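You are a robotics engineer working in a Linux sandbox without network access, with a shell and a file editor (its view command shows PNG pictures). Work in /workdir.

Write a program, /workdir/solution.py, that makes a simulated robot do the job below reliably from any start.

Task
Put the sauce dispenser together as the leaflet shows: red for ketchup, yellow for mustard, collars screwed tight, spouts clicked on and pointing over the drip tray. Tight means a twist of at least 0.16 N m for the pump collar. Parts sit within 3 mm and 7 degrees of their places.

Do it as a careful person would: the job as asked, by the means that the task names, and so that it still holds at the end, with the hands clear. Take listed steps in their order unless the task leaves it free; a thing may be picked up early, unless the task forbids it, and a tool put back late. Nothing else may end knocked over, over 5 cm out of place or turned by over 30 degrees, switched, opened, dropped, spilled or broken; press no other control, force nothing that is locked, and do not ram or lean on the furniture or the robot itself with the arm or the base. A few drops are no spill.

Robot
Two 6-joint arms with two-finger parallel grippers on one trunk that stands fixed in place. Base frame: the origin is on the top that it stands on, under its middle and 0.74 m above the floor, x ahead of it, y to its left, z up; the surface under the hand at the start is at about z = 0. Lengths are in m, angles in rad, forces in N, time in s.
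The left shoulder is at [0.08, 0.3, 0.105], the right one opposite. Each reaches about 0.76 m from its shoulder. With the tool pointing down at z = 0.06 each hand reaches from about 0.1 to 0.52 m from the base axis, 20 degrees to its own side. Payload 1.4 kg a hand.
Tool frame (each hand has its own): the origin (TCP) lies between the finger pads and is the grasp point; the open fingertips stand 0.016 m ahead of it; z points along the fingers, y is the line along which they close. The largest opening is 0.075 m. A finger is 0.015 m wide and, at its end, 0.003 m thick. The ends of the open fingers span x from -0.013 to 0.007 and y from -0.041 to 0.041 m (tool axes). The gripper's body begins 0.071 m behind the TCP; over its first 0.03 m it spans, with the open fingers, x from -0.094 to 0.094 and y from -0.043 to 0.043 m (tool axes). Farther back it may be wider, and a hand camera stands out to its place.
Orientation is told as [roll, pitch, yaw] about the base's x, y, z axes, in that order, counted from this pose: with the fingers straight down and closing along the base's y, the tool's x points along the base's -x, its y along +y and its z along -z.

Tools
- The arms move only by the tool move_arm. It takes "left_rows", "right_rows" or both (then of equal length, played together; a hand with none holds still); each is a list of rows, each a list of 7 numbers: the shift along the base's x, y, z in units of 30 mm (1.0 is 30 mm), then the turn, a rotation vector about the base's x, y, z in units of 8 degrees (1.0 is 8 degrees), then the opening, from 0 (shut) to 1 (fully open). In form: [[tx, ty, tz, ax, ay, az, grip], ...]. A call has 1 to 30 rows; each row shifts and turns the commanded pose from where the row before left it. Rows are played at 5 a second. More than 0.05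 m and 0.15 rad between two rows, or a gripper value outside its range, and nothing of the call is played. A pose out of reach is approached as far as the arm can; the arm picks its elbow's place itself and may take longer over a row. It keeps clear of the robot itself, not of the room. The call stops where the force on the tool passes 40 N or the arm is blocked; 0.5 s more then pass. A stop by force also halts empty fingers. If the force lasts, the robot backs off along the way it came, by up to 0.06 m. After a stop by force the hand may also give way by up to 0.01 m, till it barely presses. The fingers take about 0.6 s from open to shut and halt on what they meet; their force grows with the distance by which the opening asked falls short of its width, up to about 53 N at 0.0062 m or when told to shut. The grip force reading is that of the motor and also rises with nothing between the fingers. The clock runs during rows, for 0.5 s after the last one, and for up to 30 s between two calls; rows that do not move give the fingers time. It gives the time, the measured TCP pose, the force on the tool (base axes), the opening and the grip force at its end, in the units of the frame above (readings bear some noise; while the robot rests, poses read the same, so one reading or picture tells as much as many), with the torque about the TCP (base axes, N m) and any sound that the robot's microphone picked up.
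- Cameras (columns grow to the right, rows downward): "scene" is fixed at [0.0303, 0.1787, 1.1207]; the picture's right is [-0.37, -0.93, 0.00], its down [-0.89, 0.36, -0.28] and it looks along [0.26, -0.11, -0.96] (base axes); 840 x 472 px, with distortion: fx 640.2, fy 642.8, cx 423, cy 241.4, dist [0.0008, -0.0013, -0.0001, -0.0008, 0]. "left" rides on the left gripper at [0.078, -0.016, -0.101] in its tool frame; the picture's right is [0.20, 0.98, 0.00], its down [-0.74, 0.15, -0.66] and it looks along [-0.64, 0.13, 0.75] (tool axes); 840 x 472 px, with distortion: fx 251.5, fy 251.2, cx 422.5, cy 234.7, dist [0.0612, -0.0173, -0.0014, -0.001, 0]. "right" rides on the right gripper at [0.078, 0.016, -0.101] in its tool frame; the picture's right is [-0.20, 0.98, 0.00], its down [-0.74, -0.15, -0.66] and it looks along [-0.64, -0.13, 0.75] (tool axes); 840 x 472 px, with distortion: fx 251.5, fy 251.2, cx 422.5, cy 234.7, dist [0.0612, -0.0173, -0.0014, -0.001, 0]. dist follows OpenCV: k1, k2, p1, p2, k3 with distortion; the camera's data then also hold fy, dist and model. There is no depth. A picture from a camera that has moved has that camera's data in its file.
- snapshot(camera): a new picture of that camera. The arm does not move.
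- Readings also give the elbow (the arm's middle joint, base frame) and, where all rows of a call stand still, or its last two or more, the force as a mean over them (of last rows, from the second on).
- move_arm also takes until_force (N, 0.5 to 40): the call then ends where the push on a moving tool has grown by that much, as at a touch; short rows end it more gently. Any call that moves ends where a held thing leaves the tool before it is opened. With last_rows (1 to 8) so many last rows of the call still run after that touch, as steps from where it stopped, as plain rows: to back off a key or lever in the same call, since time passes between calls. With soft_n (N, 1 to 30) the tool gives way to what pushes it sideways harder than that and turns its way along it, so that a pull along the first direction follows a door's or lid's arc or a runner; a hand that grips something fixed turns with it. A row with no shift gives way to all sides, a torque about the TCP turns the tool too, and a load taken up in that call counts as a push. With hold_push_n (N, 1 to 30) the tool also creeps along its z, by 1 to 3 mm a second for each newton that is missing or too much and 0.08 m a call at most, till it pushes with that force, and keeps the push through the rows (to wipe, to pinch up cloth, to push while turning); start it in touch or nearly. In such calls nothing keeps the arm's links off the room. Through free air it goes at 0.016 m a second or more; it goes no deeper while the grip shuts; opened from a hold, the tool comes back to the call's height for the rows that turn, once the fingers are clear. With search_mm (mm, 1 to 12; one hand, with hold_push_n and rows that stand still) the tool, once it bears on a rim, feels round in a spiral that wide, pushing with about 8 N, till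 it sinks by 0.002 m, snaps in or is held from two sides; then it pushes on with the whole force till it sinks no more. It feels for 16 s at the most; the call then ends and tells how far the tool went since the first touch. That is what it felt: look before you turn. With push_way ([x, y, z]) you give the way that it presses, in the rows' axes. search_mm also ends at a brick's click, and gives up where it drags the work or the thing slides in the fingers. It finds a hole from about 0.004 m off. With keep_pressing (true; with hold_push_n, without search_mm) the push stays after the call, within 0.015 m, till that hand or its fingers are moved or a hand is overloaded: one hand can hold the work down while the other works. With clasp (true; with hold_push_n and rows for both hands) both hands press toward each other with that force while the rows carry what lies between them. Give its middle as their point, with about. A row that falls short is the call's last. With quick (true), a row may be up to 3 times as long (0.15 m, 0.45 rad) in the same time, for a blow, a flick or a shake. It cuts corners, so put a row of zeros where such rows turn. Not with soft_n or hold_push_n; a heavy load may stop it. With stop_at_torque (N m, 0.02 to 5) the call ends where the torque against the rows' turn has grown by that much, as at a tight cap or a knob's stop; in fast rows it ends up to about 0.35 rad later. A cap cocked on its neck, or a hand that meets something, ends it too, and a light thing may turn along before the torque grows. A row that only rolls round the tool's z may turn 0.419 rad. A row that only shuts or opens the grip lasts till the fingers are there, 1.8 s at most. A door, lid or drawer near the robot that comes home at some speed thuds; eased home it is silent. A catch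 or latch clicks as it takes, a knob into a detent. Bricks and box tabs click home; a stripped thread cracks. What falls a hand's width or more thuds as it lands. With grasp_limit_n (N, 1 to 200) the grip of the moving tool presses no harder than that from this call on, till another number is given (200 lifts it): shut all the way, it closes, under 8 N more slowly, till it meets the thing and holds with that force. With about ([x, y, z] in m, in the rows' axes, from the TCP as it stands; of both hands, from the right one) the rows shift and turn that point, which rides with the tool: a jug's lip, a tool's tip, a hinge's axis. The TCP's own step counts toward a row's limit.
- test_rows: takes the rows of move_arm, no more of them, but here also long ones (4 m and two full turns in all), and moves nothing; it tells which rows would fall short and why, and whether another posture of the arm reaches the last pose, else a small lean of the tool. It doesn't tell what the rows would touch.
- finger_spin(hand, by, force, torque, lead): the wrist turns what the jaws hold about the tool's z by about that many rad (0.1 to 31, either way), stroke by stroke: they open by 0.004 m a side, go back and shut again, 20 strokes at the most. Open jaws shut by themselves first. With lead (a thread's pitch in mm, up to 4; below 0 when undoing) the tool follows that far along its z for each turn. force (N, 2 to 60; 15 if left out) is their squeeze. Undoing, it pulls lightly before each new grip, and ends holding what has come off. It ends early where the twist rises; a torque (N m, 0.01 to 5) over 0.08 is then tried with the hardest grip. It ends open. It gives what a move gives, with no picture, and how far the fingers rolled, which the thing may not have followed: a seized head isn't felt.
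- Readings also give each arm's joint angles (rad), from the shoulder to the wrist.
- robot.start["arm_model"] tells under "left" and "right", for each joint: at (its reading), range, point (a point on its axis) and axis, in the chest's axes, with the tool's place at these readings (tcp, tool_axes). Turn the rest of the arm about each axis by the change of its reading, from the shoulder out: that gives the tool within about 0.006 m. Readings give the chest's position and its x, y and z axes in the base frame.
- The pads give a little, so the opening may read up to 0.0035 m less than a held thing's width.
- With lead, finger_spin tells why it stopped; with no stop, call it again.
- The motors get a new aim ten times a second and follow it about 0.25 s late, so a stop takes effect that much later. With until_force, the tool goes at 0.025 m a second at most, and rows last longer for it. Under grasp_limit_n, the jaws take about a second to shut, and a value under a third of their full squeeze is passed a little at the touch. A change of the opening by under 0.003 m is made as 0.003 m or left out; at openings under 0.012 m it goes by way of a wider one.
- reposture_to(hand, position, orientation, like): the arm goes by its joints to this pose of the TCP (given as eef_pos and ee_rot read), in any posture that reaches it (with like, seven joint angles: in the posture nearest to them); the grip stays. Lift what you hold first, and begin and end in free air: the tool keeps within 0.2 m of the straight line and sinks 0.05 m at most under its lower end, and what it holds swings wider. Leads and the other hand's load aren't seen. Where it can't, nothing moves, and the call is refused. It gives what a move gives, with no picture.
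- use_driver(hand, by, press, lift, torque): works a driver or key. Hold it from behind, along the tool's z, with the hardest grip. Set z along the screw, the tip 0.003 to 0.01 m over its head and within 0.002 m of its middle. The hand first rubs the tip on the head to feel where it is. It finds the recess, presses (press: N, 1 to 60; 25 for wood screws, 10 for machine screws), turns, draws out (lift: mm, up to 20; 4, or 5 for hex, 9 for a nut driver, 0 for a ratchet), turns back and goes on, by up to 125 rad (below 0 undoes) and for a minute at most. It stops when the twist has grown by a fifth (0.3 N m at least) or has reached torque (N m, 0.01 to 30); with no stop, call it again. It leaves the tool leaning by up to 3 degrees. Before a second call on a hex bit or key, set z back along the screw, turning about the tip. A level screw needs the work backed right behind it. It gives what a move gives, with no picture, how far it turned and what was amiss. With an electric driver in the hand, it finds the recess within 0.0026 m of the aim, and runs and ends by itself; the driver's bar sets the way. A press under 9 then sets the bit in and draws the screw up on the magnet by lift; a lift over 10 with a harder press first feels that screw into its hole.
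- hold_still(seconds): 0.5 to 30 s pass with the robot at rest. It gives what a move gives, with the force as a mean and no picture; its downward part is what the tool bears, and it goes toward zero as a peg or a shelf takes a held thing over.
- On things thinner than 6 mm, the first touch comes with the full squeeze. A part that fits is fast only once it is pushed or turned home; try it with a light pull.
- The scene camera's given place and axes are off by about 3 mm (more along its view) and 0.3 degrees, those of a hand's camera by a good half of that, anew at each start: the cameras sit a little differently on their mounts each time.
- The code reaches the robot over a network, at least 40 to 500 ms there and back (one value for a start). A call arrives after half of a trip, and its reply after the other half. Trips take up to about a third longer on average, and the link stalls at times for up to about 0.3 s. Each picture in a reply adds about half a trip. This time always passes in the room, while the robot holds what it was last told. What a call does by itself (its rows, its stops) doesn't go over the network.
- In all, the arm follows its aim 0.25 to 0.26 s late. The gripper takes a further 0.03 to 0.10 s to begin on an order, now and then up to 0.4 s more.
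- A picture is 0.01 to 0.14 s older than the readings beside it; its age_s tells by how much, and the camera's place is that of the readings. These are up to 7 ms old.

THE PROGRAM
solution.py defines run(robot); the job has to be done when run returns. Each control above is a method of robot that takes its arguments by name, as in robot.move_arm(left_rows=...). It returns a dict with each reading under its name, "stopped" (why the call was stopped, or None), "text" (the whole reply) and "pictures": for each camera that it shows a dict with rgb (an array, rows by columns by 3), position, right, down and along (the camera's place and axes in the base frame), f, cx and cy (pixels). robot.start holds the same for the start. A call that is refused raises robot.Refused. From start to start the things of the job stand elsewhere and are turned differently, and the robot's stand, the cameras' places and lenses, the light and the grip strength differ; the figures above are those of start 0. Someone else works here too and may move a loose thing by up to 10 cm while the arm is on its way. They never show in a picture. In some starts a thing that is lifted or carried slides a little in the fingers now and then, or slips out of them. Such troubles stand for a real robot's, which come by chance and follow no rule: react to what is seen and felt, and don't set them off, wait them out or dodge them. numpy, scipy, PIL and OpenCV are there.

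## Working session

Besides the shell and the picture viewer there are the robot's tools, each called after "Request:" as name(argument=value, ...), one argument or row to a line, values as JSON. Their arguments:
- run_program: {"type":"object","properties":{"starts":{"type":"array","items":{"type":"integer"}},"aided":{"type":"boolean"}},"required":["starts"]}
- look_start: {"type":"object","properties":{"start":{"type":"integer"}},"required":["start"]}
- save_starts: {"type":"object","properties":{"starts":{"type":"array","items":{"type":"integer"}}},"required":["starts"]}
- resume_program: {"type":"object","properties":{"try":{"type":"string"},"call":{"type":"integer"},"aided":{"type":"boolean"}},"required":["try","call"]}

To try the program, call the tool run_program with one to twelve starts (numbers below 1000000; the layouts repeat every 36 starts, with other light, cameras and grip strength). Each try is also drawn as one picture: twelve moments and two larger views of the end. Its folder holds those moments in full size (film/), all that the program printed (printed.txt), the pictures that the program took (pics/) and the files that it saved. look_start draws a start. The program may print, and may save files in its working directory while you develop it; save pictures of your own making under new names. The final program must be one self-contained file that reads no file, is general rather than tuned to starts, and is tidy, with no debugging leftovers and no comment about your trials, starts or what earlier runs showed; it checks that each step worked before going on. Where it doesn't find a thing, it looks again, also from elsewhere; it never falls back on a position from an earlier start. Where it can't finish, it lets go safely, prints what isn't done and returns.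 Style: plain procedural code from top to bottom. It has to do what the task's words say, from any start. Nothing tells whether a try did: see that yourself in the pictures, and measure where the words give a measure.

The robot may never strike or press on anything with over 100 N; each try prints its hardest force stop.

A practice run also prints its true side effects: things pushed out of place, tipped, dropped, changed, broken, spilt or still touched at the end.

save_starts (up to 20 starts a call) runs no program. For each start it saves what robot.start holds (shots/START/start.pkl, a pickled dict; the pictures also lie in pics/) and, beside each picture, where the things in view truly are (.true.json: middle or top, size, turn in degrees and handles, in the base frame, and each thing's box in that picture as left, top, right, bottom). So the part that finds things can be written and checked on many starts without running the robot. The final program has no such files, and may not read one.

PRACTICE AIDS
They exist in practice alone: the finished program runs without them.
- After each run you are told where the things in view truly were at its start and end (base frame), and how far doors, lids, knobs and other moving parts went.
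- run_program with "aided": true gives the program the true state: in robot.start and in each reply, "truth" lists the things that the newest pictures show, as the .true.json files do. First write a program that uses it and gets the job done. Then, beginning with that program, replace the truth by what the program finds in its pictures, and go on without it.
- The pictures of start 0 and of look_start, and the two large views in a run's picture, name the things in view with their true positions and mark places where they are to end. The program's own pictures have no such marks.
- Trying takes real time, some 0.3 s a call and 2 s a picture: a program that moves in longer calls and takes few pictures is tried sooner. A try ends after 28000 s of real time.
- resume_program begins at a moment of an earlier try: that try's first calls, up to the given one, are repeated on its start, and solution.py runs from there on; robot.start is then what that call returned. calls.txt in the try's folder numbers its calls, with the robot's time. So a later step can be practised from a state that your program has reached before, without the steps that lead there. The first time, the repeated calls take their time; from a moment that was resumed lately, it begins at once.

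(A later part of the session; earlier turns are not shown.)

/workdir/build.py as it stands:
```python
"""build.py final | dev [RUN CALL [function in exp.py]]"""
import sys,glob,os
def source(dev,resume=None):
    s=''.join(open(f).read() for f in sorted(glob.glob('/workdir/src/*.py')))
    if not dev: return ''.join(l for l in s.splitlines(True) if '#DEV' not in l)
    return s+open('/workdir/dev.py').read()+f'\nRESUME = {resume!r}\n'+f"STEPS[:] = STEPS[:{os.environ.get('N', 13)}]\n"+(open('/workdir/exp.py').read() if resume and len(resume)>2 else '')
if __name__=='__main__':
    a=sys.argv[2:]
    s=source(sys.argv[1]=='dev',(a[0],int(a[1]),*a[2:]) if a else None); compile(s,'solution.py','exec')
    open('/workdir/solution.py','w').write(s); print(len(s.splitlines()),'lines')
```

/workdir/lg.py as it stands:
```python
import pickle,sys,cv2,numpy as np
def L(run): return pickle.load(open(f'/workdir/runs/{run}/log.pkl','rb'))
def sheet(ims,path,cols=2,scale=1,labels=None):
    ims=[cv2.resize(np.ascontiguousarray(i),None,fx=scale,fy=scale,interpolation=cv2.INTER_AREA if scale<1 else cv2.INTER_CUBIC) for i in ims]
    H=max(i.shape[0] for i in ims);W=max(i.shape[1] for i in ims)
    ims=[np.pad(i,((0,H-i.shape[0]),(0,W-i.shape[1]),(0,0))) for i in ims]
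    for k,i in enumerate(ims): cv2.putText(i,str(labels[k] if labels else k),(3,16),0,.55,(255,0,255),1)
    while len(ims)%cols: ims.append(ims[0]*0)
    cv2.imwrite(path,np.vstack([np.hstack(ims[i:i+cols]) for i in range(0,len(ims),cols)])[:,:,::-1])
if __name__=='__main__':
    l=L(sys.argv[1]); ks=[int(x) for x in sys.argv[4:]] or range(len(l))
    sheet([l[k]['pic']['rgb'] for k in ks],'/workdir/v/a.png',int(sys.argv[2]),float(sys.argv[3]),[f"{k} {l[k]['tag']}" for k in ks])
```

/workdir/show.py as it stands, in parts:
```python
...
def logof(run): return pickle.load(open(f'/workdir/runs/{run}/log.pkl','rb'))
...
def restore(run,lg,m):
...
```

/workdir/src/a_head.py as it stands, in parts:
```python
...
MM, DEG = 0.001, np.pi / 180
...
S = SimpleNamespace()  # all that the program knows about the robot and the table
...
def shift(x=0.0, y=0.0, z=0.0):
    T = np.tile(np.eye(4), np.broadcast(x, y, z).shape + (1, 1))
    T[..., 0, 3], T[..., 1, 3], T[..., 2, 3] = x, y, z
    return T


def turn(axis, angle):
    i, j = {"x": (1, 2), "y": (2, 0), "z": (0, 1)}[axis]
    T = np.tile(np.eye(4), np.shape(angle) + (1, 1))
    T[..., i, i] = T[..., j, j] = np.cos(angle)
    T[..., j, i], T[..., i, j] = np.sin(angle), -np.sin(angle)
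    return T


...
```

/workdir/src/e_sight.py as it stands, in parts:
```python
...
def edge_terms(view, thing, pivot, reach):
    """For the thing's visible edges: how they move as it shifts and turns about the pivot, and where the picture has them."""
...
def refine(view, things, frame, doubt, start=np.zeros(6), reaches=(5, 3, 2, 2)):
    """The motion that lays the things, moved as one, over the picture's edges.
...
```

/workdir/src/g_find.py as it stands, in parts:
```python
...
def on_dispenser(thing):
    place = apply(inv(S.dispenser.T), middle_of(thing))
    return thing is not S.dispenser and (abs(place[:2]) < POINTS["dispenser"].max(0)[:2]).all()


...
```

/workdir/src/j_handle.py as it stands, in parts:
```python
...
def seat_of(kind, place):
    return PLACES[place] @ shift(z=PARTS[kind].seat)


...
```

```bash
cd /workdir && cat t10.py && for r in runs/046_start96 runs/046_start92 runs/046_start93; do echo == $r; grep -E "slid|touch|walls|seated" $r/dbg.txt | cut -c1-220; done; grep -h "walls" runs/04[4-6]_*/dbg.txt | cut -c1-120
```

```text
from show import *
import sys
for run in sys.argv[1:]:
    run=os.path.basename(run); lg=logof(run); o=[]
    for m in lg['views']:
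        if m['tag']=='seated':
            tr={t['name']:t for t in m['truth']}
            if 'drip tray' in tr and 'sauce dispenser' in tr and not o:
                d=tr['sauce dispenser']; T=shift(*d['centre'])@turn('z',d['yaw']*DEG)@PLACES['front']
                o=apply(inv(T),np.array(tr['drip tray']['centre']))[:2]*1000,tr['drip tray']['centre'][2]
    print(run[9:],o[0].round(1),o[1],end='; ') if o else 0
== runs/046_start96
[86 184s]     slid? 0.61 0.84 [-0.872 -0.136 -0.759  0.438  0.766  0.017]
[89 186s]     slid? 0.75 0.89 [ 0.222  0.462  0.36  -0.15  -0.133 -0.042]
[105 200s]   touch [52.6, 49.4, 46.5, 44.0, 41.1, 38.1, 36.3, 35.8, 35.6] [-10.3   0.7   1.1] (array([-0.6,  0.2,  1.8]), 9) ('drip tray', [0.246, 0.146, 0.022], -118.0, 9, [0.004, 0.04])
[106 202s]   slid True [-9.  -4.  -0.4] (5, np.int64(12)) [-9.6  0.3  0.9] [11.6  4.9 -0.7] [0.1, 1.5, 1.0]
[107 204s]   slid True [-4.  -4.  -0.4] (5, np.int64(12)) [-5.  -2.8  0.4] [11.7  5.2 -1.1] [1.3, 1.1, 2.6]
[108 205s]   slid True [ 1.  -4.  -0.4] (5, np.int64(12)) [-0.3 -3.1  0.1] [11.9  5.1 -0.5] [0.3, 1.2, 0.2]
[109 207s]   slid True [ 6.  -4.  -0.4] (5, np.int64(12)) [ 1.9 -4.7 -2.3] [11.9  5.6 -0.3] [1.0, 1.3, 0.3]
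[110 209s]   slid True [11.  -4.  -0.4] (5, np.int64(12)) [ 2.1 -5.2 -3.7] [11.7  6.7  0.1] [2.1, 4.2, 2.6]
[111 211s]   slid True [16.  -4.  -0.4] (5, np.int64(12)) [ 2.4 -6.  -4.7] [11.9  7.7  0.5] [3.6, 4.0, 4.3]
[112 214s]   slid True [-1.1 -4.  -4.7] (-2, np.int64(12)) [ 3.5 -5.3  7.1] [13.  -3.3 -0.4] [-2.9, 1.0, 8.2]
[113 216s]   slid True [-1.1  1.  -4.7] (-2, np.int64(12)) [ 4.3 -4.8  7.1] [13.8 -3.3 -0.6] [0.2, 1.6, 8.0]
[114 218s]   slid True [-1.1  6.  -4.7] (-2, np.int64(12)) [ 2.8 -3.8  7.3] [14.8 -3.4 -0.1] [-1.6, 1.0, 4.0]
[115 220s]   slid True [-1.1 11.  -4.7] (-2, np.int64(12)) [ 2.8 -0.4  7.3] [15.4 -3.4  0. ] [0.0, 1.4, 3.5]
[116 224s]   slid True [-1.1 -0.4 -4.7] (-2.5, 0) [ 3.6 -1.3  7.7] [ 0.3 -3.9  0.1] [-1.1, 2.3, 9.0]
[117 226s]   slid True [-6.1 -0.4 -4.7] (-2.5, 0) [ 2.8 -1.3  9.1] [ 0.6 -5.2 -0.1] [-1.0, 1.3, 9.3]
[118 228s]   slid True [-11.1  -0.4  -4.7] (-2.5, 0) [ 1.6 -1.8 10.3] [ 0.8 -6.  -0.2] [-0.3, -0.2, 8.5]
[118 228s]   walls 2.3860455700710355 -0.42880567056801516 1.5746303230242258
[119 230s]   slid True [ 4.  -3.9 -6.7] (-2, 0) [ 4.5 -1.8  6.8] [ 0.4 -3.4 -0.2] [1.3, 7.5, 14.1]
[122 234s]   seated 0.7 [-0.734  0.486  1.337 -0.256 -0.287 -0.106] bear 0.75 [-0.434 -0.251  0.068  0.066 -0.074 -0.09 ] ('drip tray', [0.245, 0.134, 0.019], -117.0, 9, [0.004, 0.033])
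== runs/046_start92
[84 176s]     slid? 0.76 0.92 [-0.171 -0.073 -0.662 -1.138 -0.322  0.28 ]
[90 191s]     slid? 0.72 0.85 [ 0.031 -0.269 -0.356 -0.255 -0.545 -0.045]
[104 203s]   touch [47.7, 42.7, 38.2, 34.7, 31.4, 30.5, 30.3, 29.9] [-3.5  0.2  0.7] (array([ 0.2, -0.1, -2.4]), 8) ('drip tray', [0.321, 0.161, 0.023], 90.0, 8, [0.004, 0.042])
[105 205s]   slid True [-9.  -4.  -0.8] (5, np.int64(12)) [-4.5  0.2  0.8] [11.1 -4.3  0.5] [0.3, -0.9, 1.4]
[106 206s]   slid True [-4.  -4.  -0.8] (5, np.int64(12)) [-2.9 -1.3  1. ] [11.9 -4.7  0.7] [-0.3, -1.0, 0.9]
[107 207s]   slid True [ 1.  -4.  -0.8] (5, np.int64(12)) [-0.2 -2.7  1.1] [12.3 -5.1  1. ] [1.1, -1.9, 1.1]
[108 209s]   slid True [ 6.  -4.  -0.8] (5, np.int64(12)) [ 0.8 -2.9  0.9] [12.2 -6.1  0.7] [-0.8, -1.2, 1.6]
[109 211s]   slid True [11.  -4.  -0.8] (5, np.int64(12)) [ 1.3 -3.4  1.1] [12.2 -6.1  0.6] [-0.8, -5.1, 3.8]
[110 213s]   slid True [-2.2 -4.  -0.8] (-2, np.int64(12)) [-0.5 -2.7  2.1] [11.6  1.8 -0.4] [-0.1, 1.5, 2.9]
[111 215s]   slid True [-2.2  1.  -0.8] (-2, np.int64(12)) [-1.  -2.2  2.8] [12.6  2.2 -0.2] [-1.2, 0.7, 3.6]
[112 216s]   slid True [-2.2  6.  -0.8] (-2, np.int64(12)) [-1.6 -2.2  2.7] [13.7  2.  -0.4] [1.7, 1.2, 0.0]
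[113 218s]   slid True [-2.2 11.  -0.8] (-2, np.int64(12)) [-2.2 -1.6  3.5] [14.6  2.1 -0.5] [2.5, 1.7, -0.4]
[114 222s]   slid True [-2.2 -1.6 -0.8] (-2.5, 0) [-0.9 -0.2  3.1] [0.2 2.7 0.1] [-1.4, 0.6, 2.9]
[115 224s]   slid True [-7.2 -1.6 -0.8] (-2.5, 0) [-3.2 -0.8  3. ] [0.2 2.8 0. ] [0.1, 1.4, 2.8]
[116 226s]   slid True [-12.2  -1.6  -0.8] (-2.5, 0) [-4.   0.3  4. ] [-0.   3.5  0.2] [-0.5, 3.8, 1.6]
[117 228s]   slid True [-17.2  -1.6  -0.8] (-2.5, 0) [-4.1  0.5  5.3] [-0.4  4.4  0.2] [-0.8, 4.1, 2.6]
[117 228s]   walls 1.2719506458045564 -1.5572932766379082 -4.13904403936241
[118 229s]   slid True [ 0.6 -5.1 -2.8] (-2, 0) [ 0.7 -1.7  4.6] [0.3 2.8 0.1] [-3.1, -2.3, 4.7]
[121 232s]   seated 0.87 [ 0.89  -0.68  -0.06  -0.649  0.607 -0.055] bear 0.71 [-1.329 -2.626 -1.468 -0.242 -0.151 -0.404] ('drip tray', [0.326, 0.163, 0.015], 90.0, 0, [0.004, 0.026])
== runs/046_start93
[82 172s]     slid? 0.61 0.76 [ 0.179  0.227 -0.489  0.892 -0.132  0.392]
[82 172s]     slid? 0.76 0.8 [ 0.232  0.341 -0.458  0.694 -0.409  0.306]
[85 182s]     slid? 0.57 0.69 [ 0.6    0.856 -0.312  0.813 -0.901  0.114]
[102 197s]   touch [49.6, 45.2, 39.9, 37.2, 36.3, 36.1, 35.0] [-6.6 -1.   3.9] (array([-0.8,  0.8,  0.8]), 8) ('drip tray', [0.265, 0.062, 0.023], 88.0, 8, [0.004, 0.042])
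[103 199s]   slid True [-9.  -4.   2.4] (5, np.int64(12)) [-6.2 -1.2  4.1] [11.1 -4.4  0.3] [0.6, 0.1, 2.2]
[104 200s]   slid True [-4.  -4.   2.4] (5, np.int64(12)) [-4.8 -2.1  3.9] [11.8 -5.3  0.7] [0.4, -0.2, 1.6]
[105 202s]   slid True [ 1.  -4.   2.4] (5, np.int64(12)) [ 0.2 -2.8  3.8] [12.1 -5.4  0.8] [-1.0, -0.7, 1.0]
[106 203s]   slid True [ 6.  -4.   2.4] (5, np.int64(12)) [ 3.6 -3.2  4. ] [12.1 -5.8  0.7] [-1.0, 0.1, 0.4]
[107 205s]   slid True [11.  -4.   2.4] (5, np.int64(12)) [ 3.7 -3.6  4.5] [12.1 -6.5  0.1] [-0.2, -2.5, 0.3]
[108 206s]   slid True [16.  -4.   2.4] (5, np.int64(12)) [ 4.2 -3.7  6.1] [12.1 -7.6 -0. ] [-1.5, -1.3, 0.5]
[109 209s]   slid True [ 0.7 -4.   2.4] (-2, np.int64(12)) [ 2.4 -1.8  5.9] [11.7  2.1 -0.1] [0.3, 1.4, 2.4]
[110 211s]   slid True [0.7 1.  2.4] (-2, np.int64(12)) [ 2.  -1.4  6.1] [12.3  2.2 -0.1] [1.2, -0.2, 3.3]
[111 212s]   slid True [0.7 6.  2.4] (-2, np.int64(12)) [1.1 0.5 6.1] [13.3  2.   0.3] [0.9, -0.1, 0.7]
[112 214s]   slid True [ 0.7 11.   2.4] (-2, np.int64(12)) [1.4 2.7 7.7] [14.1  2.1  0.7] [2.7, 1.6, 1.4]
[113 216s]   slid True [ 0.7 16.   2.4] (-2, np.int64(12)) [1.3 3.1 8.7] [15.4  2.2  0.7] [3.2, 0.9, -0.8]
[114 220s]   slid True [0.7 3.1 2.4] (-2.5, 0) [1.4 1.8 6. ] [1.1 2.5 0.9] [-1.1, 0.2, 2.2]
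[115 222s]   slid True [-4.3  3.1  2.4] (-2.5, 0) [-0.   2.6  6.8] [0.5 3.  0.6] [-1.0, 2.0, 2.5]
[116 223s]   slid True [-9.3  3.1  2.4] (-2.5, 0) [-0.8  2.7  7.2] [0.5 3.4 0.7] [-0.4, 3.8, 3.4]
[117 225s]   slid True [-14.3   3.1   2.4] (-2.5, 0) [-0.7  3.   8.5] [0.4 4.5 0.8] [1.7, 3.6, 4.4]
[117 225s]   walls 4.181852598411432 3.128023209114476 -0.7326259428765136
[118 227s]   slid True [ 3.7 -0.4  0.4] (-2, 0) [1.2 1.2 8.1] [0.5 1.8 0.7] [-0.4, -1.2, 4.7]
[121 230s]   seated 0.8 [-0.473  0.088 -0.612  0.083 -0.204 -0.029] bear 0.69 [-1.783 -2.613  1.249 -0.759  0.358  0.161] ('drip tray', [0.265, 0.067, 0.015], 89.0, 0, [0.004, 0.026])
[190 322s]   walls 0.20018633678982323 None None
[257 400s]   walls 0.9463412285211775 -1.916282200636759 None
[298 450s]   walls 1.8932682775515408 None None
[464 729s]   walls 3.7464969190898616 1.9661605392245554 -2.2390606519955556
[144 256s]   walls 1.255992234991149 3.877920625575234 -2.4880487663343636
[118 253s]   walls 2.6601550303074206 1.9455488865943205 -3.284615268924179
[121 245s]   walls 4.387067142835265 4.406949318818489 -2.478698696011555
[133 225s]   walls 3.2842412518026274 None None
[174 275s]   walls 3.0097292143074355 1.8388660818098244 -2.3184026653234184
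[114 246s]   walls 1.5565133890593634 1.4263885548613866 -3.3487721632597665
[116 234s]   walls 2.2594316452570067 3.6977809207463173 -0.34957309300970296
[115 242s]   walls 1.9410556598753597 1.0246841333993486 -3.105623376740807
[123 252s]   walls 2.4546037885919136 4.20751607039389 -4.053416633966841
[150 313s]   walls 0.8951506596364678 5.261618719092753 None
[189 371s]   walls 3.21356471657748 0.7904196840741763 -2.0633339536799964
[177 318s]   walls -4.6342586802428505 None None
[209 358s]   walls -10.976919363669026 None None
[238 394s]   walls -10.787337233512092 None None
[322 524s]   walls 2.1057979116987924 2.746496860079696 -4.6699319431008774
[115 270s]   walls 3.7016113727021267 4.665955083018519 -3.2394012111392616
[192 397s]   walls 3.729417681752209 -0.3248895008869899 -3.701976432403997
[123 240s]   walls 3.856136605177349 4.09005663838179 -2.4377127415993876
[123 219s]   walls -2.382209216852671 None None
[170 265s]   walls -0.9310714210278709 None None
[207 300s]   walls 1.1551983973435986 None None
[301 416s]   walls 0.817285472556481 None None
[345 462s]   walls 0.7141428702283487 None None
[429 566s]   walls 1.4349093818963599 None None
[457 597s]   walls 1.6770227552416888 None None
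[476 617s]   walls -0.40163723249678207 None None
[555 720s]   walls 0.26648006866424045 None None
[578 747s]   walls -0.04760040430890067 None None
[636 802s]   walls -10.945869017941853 None None
[752 970s]   walls 0.5921271245526716 0.5128847518523146 -4.423723153580111
[117 249s]   walls 5.225082585479878 1.650709309332872 -0.4129658941448011
[129 238s]   walls 0.9198182467059224 4.144291501664829 -4.744947529795193
[116 228s]   walls 2.9759295084132305 3.1782675079621914 -3.334253207326096
[146 315s]   walls 4.2670996520512565 1.6494813774430155 -1.5759909739951339
[124 253s]   walls 3.338552995650168 3.543298582287375 -3.4406672032810115
[223 397s]   walls 3.0098003507314646 0.5226062684655502 -1.4455748475663277
[120 225s]   walls -0.39991557745519546 1.2718778474219428 -5.734441536742837
[117 228s]   walls 1.2719506458045564 -1.5572932766379082 -4.13904403936241
[117 225s]   walls 4.181852598411432 3.128023209114476 -0.7326259428765136
[121 232s]   walls 3.6115096193776868 1.429007712571803 -0.5572097706147
[113 243s]   walls 1.034885084358117 0.879182490189586 -3.8014959719799153
[118 228s]   walls 2.3860455700710355 -0.42880567056801516 1.5746303230242258
```

```bash
cd /workdir && sed -n 120,240p src/i_grasp.py && sed -n 1,75p src/b_shapes.py
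```

```text
    holds = RIGHTING_HOLDS if thing.kind == "spout" and lying(thing.T) else PARTS[thing.kind].holds
    return {hand: ways_to_hold(hand, thing, T, rise, holds) for hand in SIDE}


def easiest(ways):
    return min(ways[hand][0].min() for hand in SIDE)


def tray_corner(side):
    return shift(*POINTS["tray"].max(0) * [side, -1, 0])


def dipped(side, spot, pitch, roll):
    """The tray's pose with its front corner on that side so many mm toward the end wall, toward the front and over the table."""
    slant = tray_corner(side) @ turn("y", side * pitch * DEG) @ turn("x", roll * DEG) @ inv(tray_corner(side))
    return S.dispenser.T @ PLACES["front"] @ shift(*np.multiply(spot, [side, -1, 1]) * MM) @ slant


def options_at_place(thing, goal):
    """options() for fitting the thing. The tray goes in by a steep hold on its long wall, a corner first."""
    ways = options(thing, goal, approach_height(thing.kind) - PARTS[thing.kind].release)
    for hand, (cost, tools) in ways.items() if thing.kind == "tray" else []:
        holds = inv(goal) @ tools
        strains = [strain(hand, np.where(holds[:, :1, 3:] > 0, dipped(1, *stage), dipped(-1, *stage)) @ holds, 0, thing)
                   for stage in (([8, 0, 6], 5, 10), ([0, 12, 8], -2, 10), ([-12, 2, 8], -2, 0))]
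        cost += np.minimum(np.max(strains, axis=0) / 2, 4) + np.where(abs(TRAY_HOLDS[:, 1, 1]) > 0.5, 0, np.inf)
        cost += 6 * ramp(np.arccos(-tools[:, 2, 2].clip(-1, 1)), 30 * DEG, 60 * DEG)
    return ways


def cheapest(thing, take, put, goal):
    """The best plan for one hand to take the thing and put it at the goal, from the options for each."""
    hand = min(SIDE, key=lambda hand: (take[hand][0] + put[hand][0]).min())
    costs = take[hand][0] + put[hand][0]
    k = costs.argmin()
    return SimpleNamespace(thing=thing, hand=hand, cost=costs[k], take=take[hand][1][k], put=put[hand][1][k], goal=goal)


def room_around(thing, poses):
    """For each pose of the thing, the gap to all else on the table and to the room that the arms' bases need."""
    points = apply(poses, SURFACE_BALLS[thing.kind][:, :3])
    from_bases = np.min([norm((points - base_of(hand))[..., :2], axis=-1) for hand in SIDE], axis=0) - 0.08
    return np.minimum(gap_to_things(points, 0, thing), from_bases).min(-1)


def free_spots(thing):
    """Poses in which the thing can be set down well clear of all else, the handiest first."""
    places = np.array([[x, y, 0] for x in np.arange(0.16, 0.53, 0.04) for y in np.arange(-0.52, 0.53, 0.04)])
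    gap = gap_to_things(places + [0, 0, 0.015], np.ptp(POINTS[thing.kind][:, :2], axis=0).min() / 2, thing)
    reach = np.array([norm(places - base_of(hand), axis=1) for hand in SIDE])
    merit = 4 * gap - np.maximum(reach.max(0), 0.36) - 3 * np.maximum(0.22 - reach.min(0), 0)
    chosen = []
    for place in places[np.argsort(-merit)][np.sort(-merit) < 1]:
        if len(chosen) < 14 and all(norm(place - other) > 0.07 for other in chosen):
            poses = spins(45, 0, {"spout": 360, "tray": 180}.get(thing.kind, 1))
            poses = shift(*place) @ np.concatenate([poses] + [spins(60) @ T for T in TOPPLED.get(thing.kind, []) if lying(thing.T)])
            poses = poses[room_around(thing, poses) > 25 * MM]
            chosen += [place] * bool(len(poses))
            yield from poses


def plan_detour(thing, take, put):
    """The best move to a spot on the table from which a hand can bring the thing to its place. Its cost counts both moves."""
    plans = []
    for spot in free_spots(thing):
        there = options(thing, spot)
        plans.append(cheapest(thing, take, there, spot))
        plans[-1].cost += 1 + min(cheapest(thing, there, put, None).cost, 20 + easiest(there))
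    return plans


def plan_righting(spout):
    """Moves that stand a toppled spout up, or that lay it on its side so that a hand can do that next."""
    take, plans = options(spout, spout.T), []
    for spot in free_spots(spout):
        there = options(spout, spot)
        standing_up = min(cost[RIGHTING_HOLDS[:, 2, 2] < 0].min() for cost, _ in there.values())
        plans.append(cheapest(spout, take, there, spot))
        plans[-1].cost += lying(spot) * (10 + min(standing_up, 15 + 3 * leaning(spot)))
    return plans


def plan_clearing(thing):
    """Moves that set aside a part which keeps the hands from the thing."""
    plans, everything = [], S.things
    for other in loose():
        if other.kind in PARTS and 0 < norm(middle_of(other) - middle_of(thing)) < 0.28:
            S.things = [t for t in everything if t is not other]
            freed = easiest(options(thing, thing.T))
            S.things = everything
            if freed < easiest(options(thing, thing.T)) - 2:
                take = options(other, other.T)
                for spot in free_spots(other):
                    if norm(spot[:3, 3] - thing.T[:3, 3]) > 0.25:
                        plans.append(cheapest(other, take, options(other, spot), spot))
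                        plans[-1].cost += 3 + freed
    return plans


def plan_toward(things, goal):
    """The best plan to bring one of the things to the goal, or on its way there."""
    ways = [(thing, options(thing, thing.T), options_at_place(thing, goal)) for thing in things]
    plans = [cheapest(*way, goal) for way in ways]
    if things[0].kind == "spout" and lying(things[0].T):
        plans = plan_righting(things[0]) + (plan_clearing(things[0]) if easiest(ways[0][1]) > 10 else []) or plans
    elif min(plan.cost for plan in plans) > 6:
        plans += [plan for way in ways if np.isfinite(easiest(way[1])) for plan in plan_detour(*way)]
        plans += [plan for thing, take, _ in ways if easiest(take) > 4 for plan in plan_clearing(thing)]
    plan = min(plans, key=lambda plan: plan.cost)
    plan.direct = plan.goal is goal
    return plan


def plan_move(things, place):
    """plan_toward() the place. If no hand can put a spout on straight, it goes on turned aside, to be aimed later."""
    kind, plans = things[0].kind, []
    for aside in (0, -15, 15, -30, 30, -50, 50) if kind == "spout" and not lying(things[0].T) else (0,):
        if all(plan.cost > 15 for plan in plans):
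            plans.append(plan_toward(things, S.dispenser.T @ PLACES[place] @ shift(z=PARTS[kind].release) @ turn("z", aside * DEG)))
            plans[-1].aside = turn("z", aside * DEG)
    return min(plans, key=lambda plan: plan.cost)

# ---------------------------------------------------------------- the parts' shapes (mm)

def solid(form, T, size):
    return SimpleNamespace(form=form, T=T, back=inv(T), size=np.array(size, float) * MM)


def cylinder(radius, z0, z1, x=0, y=0, top=None):
    return solid("cylinder", shift(x * MM, y * MM, z0 * MM), [radius, top or radius, z1 - z0])


def tube(radius, a, b):
    along = np.subtract(b, a)
    return solid("cylinder", pose(np.multiply(a, MM), axes_along(along)), [radius, radius, norm(along)])


def box(low, high):
    return solid("box", shift(*np.add(low, high) / 2 * MM), np.subtract(high, low) / 2)


def ring(radius, z, x=0, y=0):
    return solid("ring", shift(x * MM, y * MM, z * MM), [radius])


def rim(x, y, z):
    return solid("rim", shift(z=z * MM), [x, y, 0])


SHAPES = {
    "dispenser": [box([-115, -18.4, 0], [115, 81.6, 90]), box([-99.7, -81.5, 0], [99.7, -18.4, 10.3])]
    + [s for x in (-60, 60) for s in (cylinder(24, 90, 104, x, 31.6), ring(18.4, 104, x, 31.6))],
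    "tray": [box([-93.6, -23.6, 2.5], [93.6, 23.6, 22]), rim(92, 22, 22)],
    "barrel": [cylinder(18, 2.3, 75), cylinder(23, 75, 79), cylinder(18, 79, 97), ring(13.9, 97),
               cylinder(15.8, 0, 2.3, top=18)],
    "ball": [solid("sphere", shift(z=9.5 * MM), [9.5])],
    "spring": [cylinder(12.7, 0.3, 39.7)],
    "plunger": [cylinder(10.8, 0, 2.3, top=13), cylinder(13, 2.3, 16), cylinder(6.8, 16, 78), cylinder(6.8, 78, 80, top=5)],
    "collar": [cylinder(29, 0, 18.7), cylinder(29, 18.7, 23, top=23.7), cylinder(23.7, 23, 40), ring(7.4, 40), ring(24.7, 0)],
    "spout": [cylinder(17, 0, 26), cylinder(17, 26, 30, top=14), tube(4.2, [0, 0, 19.5], [0, -73, 19.5]),
              tube(4.2, [0, -73, 19.5], [0, -81, 9.3]), ring(7.2, 0)],
    "rest": [box([-50, -20, 0], [50, 20, 14])],
}
NOZZLE = np.r_[np.linspace([0, -22, 19.5], [0, -70, 19.5], 13), np.linspace([0, -74, 18], [0, -79, 12], 3)] * MM  # its middle line
LABELS = {"red": box([-105, -18.7, 50], [-15, -18.4, 75]), "yellow": box([15, -18.7, 50], [105, -18.4, 75])}
SHAPES["dispenser"] += LABELS.values()
PLACES = {"front": shift(0, -51.7 * MM), "red": shift(-60 * MM, 31.6 * MM), "yellow": shift(60 * MM, 31.6 * MM)}

ANGLES = (np.arange(48) + 0.5) * 2 * np.pi / 48
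CIRCLE = np.c_[np.cos(ANGLES), np.sin(ANGLES), 0 * ANGLES]
CORNERS = np.array([[x, y, z] for x in (-1, 1) for y in (-1, 1) for z in (-1, 1)], float)
BOX_EDGES = [(a, b) for a in CORNERS for b in CORNERS if (b >= a).all() and (b - a).sum() == 2]
RIM_EDGES = [(a, b) for a, b in BOX_EDGES if b[2] < 0]


def corners(s):
    """Points whose convex hull is the solid."""
    if s.form == "box":
        return apply(s.T, np.vstack([np.linspace(a, b, 9) for a, b in BOX_EDGES]) * s.size)
    if s.form == "sphere":
        return apply(s.T, np.vstack([CIRCLE[::3] * np.cos(a) + [0, 0, np.sin(a)] for a in np.arange(-3, 4) / 2]) * s.size)
    return apply(s.T, np.vstack([CIRCLE[::2] * s.size[0], CIRCLE[::2] * s.size[1] + [0, 0, s.size[2]]]))


SOLIDS = {kind: [s for s in shape if s.form not in ("ring", "rim")] for kind, shape in SHAPES.items()}  # the others are mere edges
HULLS = {kind: [corners(s) for s in solids] for kind, solids in SOLIDS.items()}
POINTS = {kind: np.vstack(hulls) for kind, hulls in HULLS.items()}
MIDDLE = {kind: (points.min(0) + points.max(0)) / 2 for kind, points in POINTS.items()}
RADIUS = {kind: norm(points - MIDDLE[kind], axis=1).max() for kind, points in POINTS.items()}


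def toppled(kind, angle, dip=0):
    """The pose in which a part rests on the table once it has tipped over by the angle, and rolled by dip."""
    T = turn("x", dip * DEG) @ turn("y", angle * DEG) @ shift(z=-MIDDLE[kind][2])
    return shift(z=-apply(T, POINTS[kind])[:, 2].min()) @ T
```

```bash
cd /workdir && sed -n 90,131p src/j_handle.py && sed -n 204,236p src/j_handle.py && sed -n 316,345p src/j_handle.py && cat show.py | head -70
```

```text
def holding(hand):
    return S.opening[hand] > max(PARTS[S.held[hand].kind].width - 5 * MM, 0.8 * MM)


def fit_held(view):
    """The pose near the believed one that lays the held part best over the picture, and how well it does."""
    thing, tool = S.held[view.camera], tool_now(view.camera)
    along = np.cross(tool[:3, 1], thing.T[:3, 2])
    grip = pose(tool[:3, 3], np.array([along, tool[:3, 1], np.cross(along, tool[:3, 1])]).T / [norm(along), 1, norm(along)])
    believed, fits = thing.T, []
    for drop in (0,) if thing.kind == "tray" else (0, 3, 6, 10):
        thing.T = shift(z=-drop * MM) @ believed
        motion, match = refit(view, [thing], grip, PARTS[thing.kind].slop, np.zeros(6), 0 if drop or thing.kind in SHINY else 0.5)
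        fits.append((motion @ thing.T, match - bool(drop) * (0.15 if thing.kind in SHINY else 0.04)))
    if thing.kind not in ("tray", *SHINY) and max(match for _, match in fits) < 0.6:  # it may have turned between the pads
        for angle in np.array([-21, -14, -7, 7, 14, 21]) * DEG:
            thing.T = grip @ turn("y", angle) @ inv(grip) @ believed
            motion, match = refine(view, [thing], grip, np.multiply(PARTS[thing.kind].slop, 1.5), reaches=(9, 6, 4, 2, 2))
            fits.append((motion @ thing.T, match - 0.08))
    thing.T = believed
    return max(fits, key=lambda fit: fit[1])


def check_held(view, just_lifted=False):
    """Measures how the part sits in the fingers. Later on, it counts as slid only if that fits the picture clearly better."""
    thing, tool = S.held[view.camera], tool_now(view.camera)
    need(holding(view.camera), f"the {thing.kind} slipped out of the fingers")
    edges = edge_terms(view, thing, tool[:3, 3], 2)
    if not edges or edges.spacing.sum() < (20 if thing.kind in SHINY else 45):  # the other arm, behind it, masks its edges
        return
    find_nozzle(view, thing)
    thing.in_hand, before = inv(tool) @ thing.T, refine(view, [thing], tool, [0.3] * 6, reaches=(2, 2))[1]
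    for gain in (-1 if just_lifted else 0.1, 0.04, 0.04):
        T, match = fit_held(view)
        D.held = f"held {before:.2f} {match:.2f} {difference(T @ inv(thing.in_hand), tool) / [MM, MM, MM, DEG, DEG, DEG]}" if gain != 0.04 else D.held  #DEV
        if match < before + gain:
            break
        log("    slid?", round(before, 2), round(match, 2), difference(T, thing.T) / [MM, MM, MM, DEG, DEG, DEG]) if gain > 0 else mark("held", view)  #DEV
        thing.T, thing.in_hand, before = T, inv(tool) @ T, match
    need(before > 0.3, f"the {thing.kind} doesn't sit in the fingers as it should")


def sink(hand, done):
    """Lets the hand down by the shoulder alone, a little at a time. True once done(), False if it meets something."""
    resync(hand)
    command, lever, stalls = S.q[hand] + DROOP, -jacobian(hand, np.zeros(3))[2, 1], 0
    for _ in range(14):
        if done() or stalls >= (2 if S.reply[hand + "_force"][2] > 2 else 4):
            break
        before = tool_now(hand)[2, 3]
        command[1] = S.q[hand][1] + DROOP[1] + FRICTION[1] + 0.011 + 0.008 * stalls
        moved = send(hand, [command] * 2) and before - tool_now(hand)[2, 3] > lever * (0.003 + 0.003 * stalls)
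        stalls = 0 if moved else stalls + 1 if S.synced[hand] else 4
        D.sunk.append(round(float(tool_now(hand)[2, 3] / MM), 1))  #DEV
    reached = done()
    relax(hand)
    return reached


def back_off(hand):
    return glide(hand, stand_off(hand, tool_now(hand))) or glide(hand, shift(z=BACK_OFF) @ tool_now(hand))


def let_go(hand):
    thing = S.held[hand]
    opening = opening_at(hand, thing, tool_now(hand))
    set_grip(hand, opening)
    thing.state, S.held[hand] = "loose", None
    if S.opening[hand] < opening - 5 * MM:  # the fingertips are caught in a hole
        log("  caught", S.opening[hand], opening)  #DEV
        set_grip(hand, max(S.opening[hand] - 5 * MM, PARTS[thing.kind].width + 2 * MM))
        glide(hand, shift(z=15 * MM) @ tool_now(hand))
    back_off(hand)




def past_held(view):
    """The picture without the pixels at and near what its hand holds."""
    thing, mask = S.held[view.camera], view.robot.astype(np.uint8)
    for pixels in silhouettes(view, thing.kind, thing.T) if thing else []:
        paint(mask, pixels)
    return SimpleNamespace(**{**vars(view), "robot": cv2.dilate(mask, np.ones((5, 5))) > 0})


def take_bearings(hand, place, but=None):
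    """Looks, and corrects the hand's believed pose by the dispenser in the picture."""
    view = look(hand)
    frame = S.dispenser.T @ PLACES[place] @ shift(z=0.1 * (place != "front"))
    undo = inv(S.slack[hand])
    add_slack(view, undo)
    marks = [S.dispenser] + [t for t in S.things if t.state == "fitted" and t.kind in ("barrel", "collar") and t is not but]
    motion, match = refit(past_held(view), marks, frame, [4, 4, 3, 0.5, 0.5, 0.7], difference(undo @ frame, frame))
    add_slack(view, inv(motion))
    D.bear = f"bear {match:.2f} {difference(motion @ frame, frame) / [MM, MM, MM, DEG, DEG, DEG]}"  #DEV
    if match < 0.45:
        mark("nobearing", view)  #DEV
        log(D.bear)  #DEV
        S.slack[hand] = np.eye(4)
        lose(S.dispenser)
        raise Setback("the dispenser is no longer where it was")
    return view


def find_rod(view, place):
"""show.py RUN [-s scale] [-c cols] [-z x0,y0,x1,y1] [-r] idx...   (no idx: list)"""
import sys,pickle,glob,argparse
import build
from lg import sheet
exec(compile(build.source(True),'sol','exec'))
def logof(run): return pickle.load(open(f'/workdir/runs/{run}/log.pkl','rb'))
import functools,os
@functools.lru_cache(None)
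def files_of(run):
    fs=sorted((f for f in glob.glob(f'/workdir/runs/{run}/pics/*.png') if int(os.path.basename(f).split('_')[0])>0),key=lambda f:int(os.path.basename(f).split('_')[0]))
    ns=[p['rgb'] for c in logof(run)['calls'][1:] if isinstance(c[2],dict) for p in (c[2].get('pictures') or {}).values()]
    return dict(zip(ns[::-1],fs[::-1]))
def rgb_of(run,n,cam): return cv2.imread(files_of(run)[n] if n else f'/workdir/runs/{run}/pics/000_{cam}.png')[:,:,::-1].copy()
class RS:
    def __init__(s,start): s.start=start
def restore(run,lg,m):
    begin(RS(lg.get('first') or lg['calls'][0][2]))
    S.missing=[]; D.truth=m['truth']
    S.things,S.q,S.opening,S.calibration=m['things'],dict(m['q']),m['opening'],m['calibration']
    vars(S).update(m.get('extra',{}))
    S.dispenser=next((t for t in S.things if t.kind=='dispenser'),None)
    rgb=rgb_of(run,m['n'],m['camera'])
    v=SimpleNamespace(camera=m['camera'],T=m['T'],f=m['f'],centre=m['centre'],dist=m['dist'],rgb=rgb,tones=None,n=m['n'],image=cv2.GaussianBlur(rgb.astype(np.float32),(0,0),.6))
    v.q=S.q.get(m['camera']); v.robot=np.unpackbits(m['robot']).reshape(rgb.shape[:2])>0 if 'robot' in m else robot_mask(v)
    return v
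def overlay(v,sc=1,robot=True,dots=True,gain=1.0):
    im=cv2.resize(np.clip(v.rgb*gain,0,255).astype(np.uint8),None,fx=sc,fy=sc,interpolation=cv2.INTER_CUBIC)
    if robot:
        cs,_=cv2.findContours(cv2.resize(v.robot.astype(np.uint8),None,fx=sc,fy=sc,interpolation=0),cv2.RETR_LIST,cv2.CHAIN_APPROX_NONE); cv2.drawContours(im,cs,-1,(255,0,255),1)
    for t in S.things if dots else []:
        e=edge_terms(v,t,t.T[:3,3],2)
        if e:
            for u in e.pixels: cv2.circle(im,tuple(np.round((u+.5)*sc-.5).astype(int)),0 if sc<2.5 else 1,(0,255,0) if t.state!='held' else (0,255,255),-1)
    return im
def crop(run,n,kind,size=520,gain=1.3,dots=True,k=1.1,v=None,t=None):
    if v is None:
        lg=logof(run); m=[m for m in lg['views'] if m['n']==n][-1]; v=restore(run,lg,m)
    if t is None: t=min((t for t in S.things if t.kind==kind),key=lambda t:norm(middle_of(t)-apply(v.T,np.array([0,0,.13]))))
    p=middle_of(t); d=(p-v.T[:3,3])@v.T[:3,2]; u=project(v,p); sc=size/2/(RADIUS[t.kind]/d*v.f[0]*k)
    im=cv2.warpAffine(np.clip(v.rgb*float(gain),0,255).astype(np.uint8),np.array([[sc,0,size/2-sc*u[0]],[0,sc,size/2-sc*u[1]]]),(size,size),flags=cv2.INTER_CUBIC)
    for t in S.things if dots else []:
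        e=edge_terms(v,t,t.T[:3,3],2)
        for w in e.pixels if e else []: cv2.circle(im,tuple(np.round((w-u)*sc+size/2).astype(int)),1,(0,255,0),-1)
    return im
if __name__=='__main__':
    ap=argparse.ArgumentParser();ap.add_argument('run');ap.add_argument('idx',nargs='*',type=int);ap.add_argument('-s',type=float,default=1);ap.add_argument('-c',type=int,default=2)
    ap.add_argument('-z');ap.add_argument('-r',action='store_true');ap.add_argument('-p',action='store_true');ap.add_argument('-g',type=float,default=1.0);a=ap.parse_args()
    lg=logof(a.run)
    if not a.idx: print(' '.join(f"{m['n']}:{m['tag']}" for m in lg['views'])); sys.exit()
    ims=[];labels=[]
    for n in a.idx:
        m=[m for m in lg['views'] if m['n']==n][-1]
        im=overlay(restore(a.run,lg,m),a.s,a.r,not a.p,a.g)
        if a.z: x0,y0,x1,y1=[int(int(x)*a.s) for x in a.z.split(',')]; im=im[y0:y1,x0:x1]
        ims.append(im);labels.append(f"{n} {m['tag']}")
    sheet(ims,'/workdir/v/a.png',a.c,1,labels)
```

```bash
cd /workdir && cat src/k_job.py; ls runs | sed 's/_.*//' | uniq | tr '\n' ' '; df -h /workdir | tail -1
```

```text
# ---------------------------------------------------------------- the job

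STEPS = [("tray", "front")] + [(kind, place) for kind in ("barrel", "ball", "spring", "plunger", "collar", "spout")
                               for place in ("red", "yellow")]


def still_missing():
    return [thing for thing in S.missing if thing.kind != "rest"]


def scene_views():
    """Pictures of the scene camera with the arms parked in two ways, so that they hide nothing in both."""
    views = []
    for swing in (-0.15, 1.0):
        for hand in SIDE:
            park(hand, (swing, swing + 0.3, swing - 0.3))
        views.append(look("scene"))
        mark("scene", views[-1])  #DEV
    return views


def look_around(views):
    """Looks all round both arms with the hand cameras till nothing is missing."""
    for swing in (0, -0.8, 0.8, -1.6, 1.6, -2.2):
        for hand in SIDE:
            if still_missing() and park(OTHER[hand]):
                stations = [q for out in (0.28, 0.18) for q in lookout(hand, swing * SIDE[hand], out, 0.25, 20)]
                views += pictures_from(hand, stations, 1)
                mark("around", views[-1])  #DEV
                update_map(views)


def map_afresh(views, things):
    """Looks again for the given things, now that the cameras' places are better known, and for all that is missing."""
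    for thing in largest_first(things):
        lose(thing, may_lie=False)
        look_for(views, thing)
    update_map(views)
    map_room(views)
    log("MAP", [(t.kind, terr(t)) for t in S.things if terr(t) is None or norm(terr(t)[:2]) > 7], "missing", [t.kind for t in S.missing])  #DEV


def survey():
    """Maps the table and calibrates the arms: roughly from afar, then well from near the dispenser."""
    views = [view_of("scene", S.robot.start["pictures"]["scene"])]
    for hand in SIDE:
        travel(hand, np.r_[S.q[hand][0], TUCKED[1:]])
    views += scene_views()
    map_afresh(views, [])
    calibrate(views, panorama)
    map_afresh(views, loose())
    if not loose("dispenser"):
        look_around(views)
    need(loose("dispenser"), "the dispenser is nowhere to be seen")
    calibrate(views, lambda hand: lookouts(hand, middle_of(S.dispenser)))
    map_afresh(views, loose("ball") + loose("spring"))
    look_around(views)
    map_room(views)
    for view in views:  #DEV
        mark("survey", view)  #DEV


def find_again():
    """Looks for what has gone missing: from above, from near where it was last seen, and all round."""
    views = scene_views()
    for thing in still_missing():
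        place = middle_of(thing) * [1, 1, 0]
        hand = min(SIDE, key=lambda hand: abs(norm(place - base_of(hand)) - 0.35))
        if thing.may_lie and park(OTHER[hand]):
            views += pictures_from(hand, lookouts(hand, place), 3)
    update_map(views)
    for view in views[2:]:  #DEV
        mark("again", view)  #DEV
    look_around(views)
    for thing in S.missing:
        thing.sought = True
    return views


def parts_for(kind, place):
    return [thing for thing in loose(kind) if thing.colour in (None, place)]


def look_harder(views, kind, place):
    """Seeks a part in each picture by itself, as pictures that disagree blur a small thing; at last also where it was ruled out."""
    for ghosts in (S.ghosts, []):
        S.ghosts = ghosts
        for some in (views, views[:2], *([view] for view in views)):
            for thing in [thing for thing in S.missing if thing.kind == kind and thing.colour in (None, place)][:1]:
                look_for(some, thing)
            if parts_for(kind, place):
                return


def bring(kind, place):
    """Picks up a part for the place, by way of a spot on the table if need be. Gives the hand that has it."""
    for _ in range(4):
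        views = [look("scene")]
        forget_moved(views)
        if any(thing.kind in (kind, "dispenser") or not thing.sought for thing in still_missing()):
            views = find_again()
        if not parts_for(kind, place):
            look_harder(views, kind, place)
        need(parts_for(kind, place), f"the {kind} is nowhere to be seen")
        need(loose("dispenser"), "the dispenser is nowhere to be seen")
        S.slack = {hand: np.eye(4) for hand in SIDE}
        plan = plan_move(parts_for(kind, place), place)
        if not np.isfinite(plan.cost):
            attempt(drag_nearer, plan.thing)
            lose(plan.thing)
            continue
        pick(plan)
        if plan.direct:
            return plan.hand
        set_down(plan.hand, plan.goal)
    raise Setback(f"no hand can bring the {kind} to its place")


def recover():
    """Leaves both hands empty and clear of things."""
    for hand in SIDE:
        thing = S.held[hand]
        if thing and holding(hand):
            attempt(put_aside, hand)
        if S.held[hand]:
            let_go(hand)
            over_its_place = S.plan and S.plan.direct and norm((thing.T - S.plan.goal)[:2, 3]) < 12 * MM
            if over_its_place and thing.kind not in ("tray", *SHINY):  # it has most likely fallen in
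                thing.T = S.plan.goal
            else:
                lose(thing)
        elif clearance(hand, S.q[hand][None], S.opening[hand])[0] < 15 * MM:
            set_grip(hand, S.opening[hand] + 15 * MM * (S.grip[hand] == 0))
            back_off(hand)


def attempt(action, *arguments):
    """True if the action gets done."""
    try:
        action(*arguments)
        return True
    except (Setback, S.robot.Refused, np.linalg.LinAlgError) as trouble:
        print("Setback:", trouble)
        log("SETBACK", trouble)  #DEV
        return False


def do_step(kind, place):
    if not fitted(kind, place):
        fit(bring(kind, place), place)
    if kind == "collar":
        screw_down(place)
    if kind == "spout":
        aim_spouts()


def carry_out(kind, place):
    """Does one step. After a setback it is tried again, by preference with another hold."""
    S.failed = []
    for _ in range(8):
        S.plan = None
        if attempt(do_step, kind, place):
            log("DONE", kind, place)  #DEV
            return True
        S.failed += [S.plan] if S.plan else []
        attempt(recover)
    return False


def run(robot):
    begin(robot)
    steps = list(STEPS)
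    if attempt(survey):
        checkpoint(steps)  #DEV
        while steps and carry_out(*steps[0]):
            steps.pop(0)
            if not steps and not fitted(*STEPS[0]):
                steps.append(STEPS[0])
            checkpoint(steps)  #DEV
    for hand in SIDE:
        park(hand)
    print("Not done: " + ", ".join(f"{kind} ({place})" for kind, place in steps) if steps else "The dispenser is put together.")
003 004 005 006 007 008 009 010 011 012 013 014 015 016 017 018 019 020 021 022 023 024 025 026 027 028 029 030 031 032 033 034 035 036 037 038 039 040 041 042 043 044 045 046 /dev/vda        252G   16G   66G  20% /
```

```bash
cd /workdir && cat > t8.py <<'E'
"""Tray seatedness test on logged views."""
from show import *
import sys
def hyp(view,tray):
    flat=S.dispenser.T@seat_of('tray','front'); out=[]
    ends=[shift(x=s*93*MM)@turn('y',s*2*DEG)@shift(x=-s*96*MM) for s in (-1,1)]
    sides=[shift(y=s*23.6*MM)@turn('x',-s*8.5*DEG)@shift(y=-s*26.5*MM) for s in (-1,1)]
    for T in [np.eye(4)]+ends+sides:
        tray.T=flat@T
        motion,match=refine(view,[tray],tray.T,[1.5,1.5,.5,.5,.15,.6],reaches=(5,3,2,2))
        out.append(match)
    return out
for run in sys.argv[1:]:
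    run=os.path.basename(run)
    try: lg=logof(run)
    except Exception: continue
    for m in lg['views']:
        if m['tag'] not in('seated',) or m['camera']=='scene': continue
        try: v=restore(run,lg,m)
        except Exception: continue
        tray=next((t for t in S.things if t.kind=='tray' and (t.state!='fitted' and on_dispenser(t))),None)
        if not tray: continue
        e=edge_terms(v,tray,tray.T[:3,3],2)
        if not e: continue
        o=hyp(v,tray); tz=[(t['centre'][2]) for t in m['truth'] or [] if t['name']=='drip tray']
        print(run[:3],run[9:],m['n'],tz,int(e.spacing.sum()),np.round(o,2),'gain %.2f %.2f'%(max(o[1:3])-o[0],max(o[3:])-o[0]))
E
python3 t8.py runs/03[3-9]_* runs/04*_* 2>&1 | tail -130
```

```text
036 36 194 [0.015] 99 [0.86 0.59 0.65 0.52 0.81] gain -0.21 -0.05
036 37 119 [0.015] 86 [0.72 0.97 0.76 0.95 0.93] gain 0.25 0.24
036 38 195 [0.015] 106 [0.83 0.83 0.7  0.62 0.72] gain 0.01 -0.10
036 39 325 [0.015] 94 [0.85 0.79 0.78 0.76 0.75] gain -0.06 -0.08
036 41 165 [0.015] 99 [0.92 0.77 0.47 0.75 0.59] gain -0.15 -0.17
036 42 123 [0.015] 103 [0.73 0.74 0.93 0.82 0.7 ] gain 0.20 0.09
036 44 124 [0.015] 100 [0.88 0.7  0.82 0.59 0.66] gain -0.05 -0.22
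036 48 126 [0.015] 91 [0.71 0.7  0.58 0.67 0.71] gain -0.00 0.00
036 76 125 [0.015] 92 [0.87 0.48 0.57 0.71 0.52] gain -0.31 -0.16
037 45 124 [0.015] 89 [0.75 0.52 0.51 0.52 0.45] gain -0.24 -0.23
037 46 119 [0.015] 87 [0.64 0.85 0.84 0.9  0.78] gain 0.22 0.26
037 54 123 [0.015] 93 [0.82 0.68 0.66 0.74 0.79] gain -0.13 -0.03
037 55 126 [0.015] 96 [0.85 0.59 0.59 0.78 0.52] gain -0.25 -0.07
037 57 119 [0.015] 95 [0.86 0.73 0.66 0.63 0.65] gain -0.13 -0.21
037 75 152 [0.015] 100 [0.84 0.61 0.8  0.66 0.75] gain -0.04 -0.09
037 83 125 [0.015] 83 [0.63 0.57 0.54 0.83 0.59] gain -0.06 0.20
037 84 115 [0.015] 94 [0.82 0.8  0.73 0.74 0.76] gain -0.03 -0.06
040 43 246 [0.018] 85 [0.66 0.69 0.54 0.72 0.51] gain 0.03 0.06
040 56 120 [0.015] 82 [0.68 0.62 0.62 0.72 0.67] gain -0.06 0.03
040 58 176 [0.015] 94 [0.87 0.77 0.72 0.79 0.71] gain -0.11 -0.08
040 60 119 [0.015] 85 [0.86 0.86 0.71 0.73 0.9 ] gain 0.00 0.04
040 61 153 [0.015] 91 [0.86 0.83 0.76 0.82 0.73] gain -0.03 -0.04
040 62 129 [0.015] 97 [0.76 0.62 0.62 0.91 0.6 ] gain -0.13 0.15
040 63 136 [0.015] 97 [0.79 0.71 0.6  0.62 0.67] gain -0.09 -0.12
040 64 118 [0.015] 89 [0.75 0.87 0.88 0.8  0.78] gain 0.13 0.05
040 88 160 [0.015] 95 [0.85 0.59 0.68 0.62 0.5 ] gain -0.17 -0.23
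041 100 122 [0.015] 87 [0.77 0.79 0.62 0.75 0.68] gain 0.02 -0.02
041 59 131 [0.015] 97 [0.64 0.7  0.81 0.8  0.78] gain 0.16 0.16
041 65 119 [0.015] 92 [0.77 0.75 0.6  0.59 0.72] gain -0.02 -0.04
041 66 122 [0.015] 85 [0.9  0.7  0.49 0.35 0.67] gain -0.20 -0.22
041 67 123 [0.015] 105 [0.77 0.74 0.75 0.78 0.72] gain -0.01 0.02
041 68 126 [0.015] 93 [0.58 0.79 0.65 0.66 0.58] gain 0.21 0.08
041 69 147 [0.015] 84 [0.78 0.52 0.63 0.56 0.51] gain -0.16 -0.22
041 79 325 [0.015] 92 [0.85 0.9  0.57 0.74 0.81] gain 0.06 -0.03
041 97 154 [0.015] 90 [0.88 0.8  0.8  0.81 0.72] gain -0.08 -0.07
044 70 468 [0.015] 91 [0.68 0.77 0.72 0.69 0.83] gain 0.09 0.15
044 71 148 [0.015] 97 [0.61 0.53 0.71 0.59 0.55] gain 0.10 -0.02
044 72 122 [0.015] 97 [0.6  0.65 0.73 0.7  0.64] gain 0.13 0.10
044 73 125 [0.015] 87 [0.76 0.86 0.68 0.7  0.83] gain 0.09 0.07
044 74 178 [0.015] 87 [0.66 0.93 0.57 0.96 0.66] gain 0.28 0.30
044 77 118 [0.015] 99 [0.89 0.78 0.68 0.6  0.44] gain -0.11 -0.29
044 78 120 [0.015] 108 [0.68 0.79 0.76 0.77 0.82] gain 0.11 0.13
044 80 119 [0.015] 100 [0.81 0.59 0.85 0.55 0.65] gain 0.04 -0.16
044 81 127 [0.015] 99 [0.73 0.57 0.63 0.6  0.72] gain -0.10 -0.01
045 106 193 [0.019] 87 [0.94 0.9  0.83 0.87 0.79] gain -0.05 -0.07
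045 109 326 [0.015] 87 [0.8  0.73 0.62 0.62 0.72] gain -0.07 -0.07
045 82 119 [0.015] 87 [0.81 0.87 0.85 0.84 0.64] gain 0.06 0.03
045 85 196 [0.015] 100 [0.7  0.67 0.76 0.81 0.8 ] gain 0.06 0.11
045 86 127 [0.015] 99 [0.52 0.67 0.47 0.37 0.49] gain 0.15 -0.03
045 87 756 [0.015] 96 [0.73 0.78 0.76 0.7  0.72] gain 0.05 -0.01
045 89 121 [0.015] 96 [0.79 0.72 0.66 0.48 0.42] gain -0.07 -0.31
045 90 133 [0.015] 87 [0.69 0.46 0.43 0.88 0.76] gain -0.23 0.18
045 91 120 [0.015] 95 [0.88 0.68 0.55 0.8  0.52] gain -0.19 -0.08
046 106 150 [0.015] 85 [0.9  0.82 0.85 0.95 0.68] gain -0.05 0.06
046 109 128 [0.015] 84 [0.75 0.82 0.77 0.78 0.78] gain 0.07 0.03
046 43 227 [0.015] 83 [0.79 0.62 0.81 0.45 0.66] gain 0.02 -0.13
046 87 124 [0.015] 99 [0.87 0.52 0.52 0.46 0.66] gain -0.36 -0.21
046 92 121 [0.015] 77 [0.83 0.67 0.63 0.62 0.68] gain -0.16 -0.15
046 93 121 [0.015] 87 [0.8  0.64 0.73 0.39 0.6 ] gain -0.06 -0.19
046 94 125 [0.015] 98 [0.86 0.47 0.69 0.44 0.74] gain -0.18 -0.12
046 95 117 [0.015] 96 [0.83 0.76 0.74 0.77 0.68] gain -0.07 -0.05
046 96 122 [0.019] 85 [0.72 0.85 0.74 0.77 0.75] gain 0.13 0.04
```

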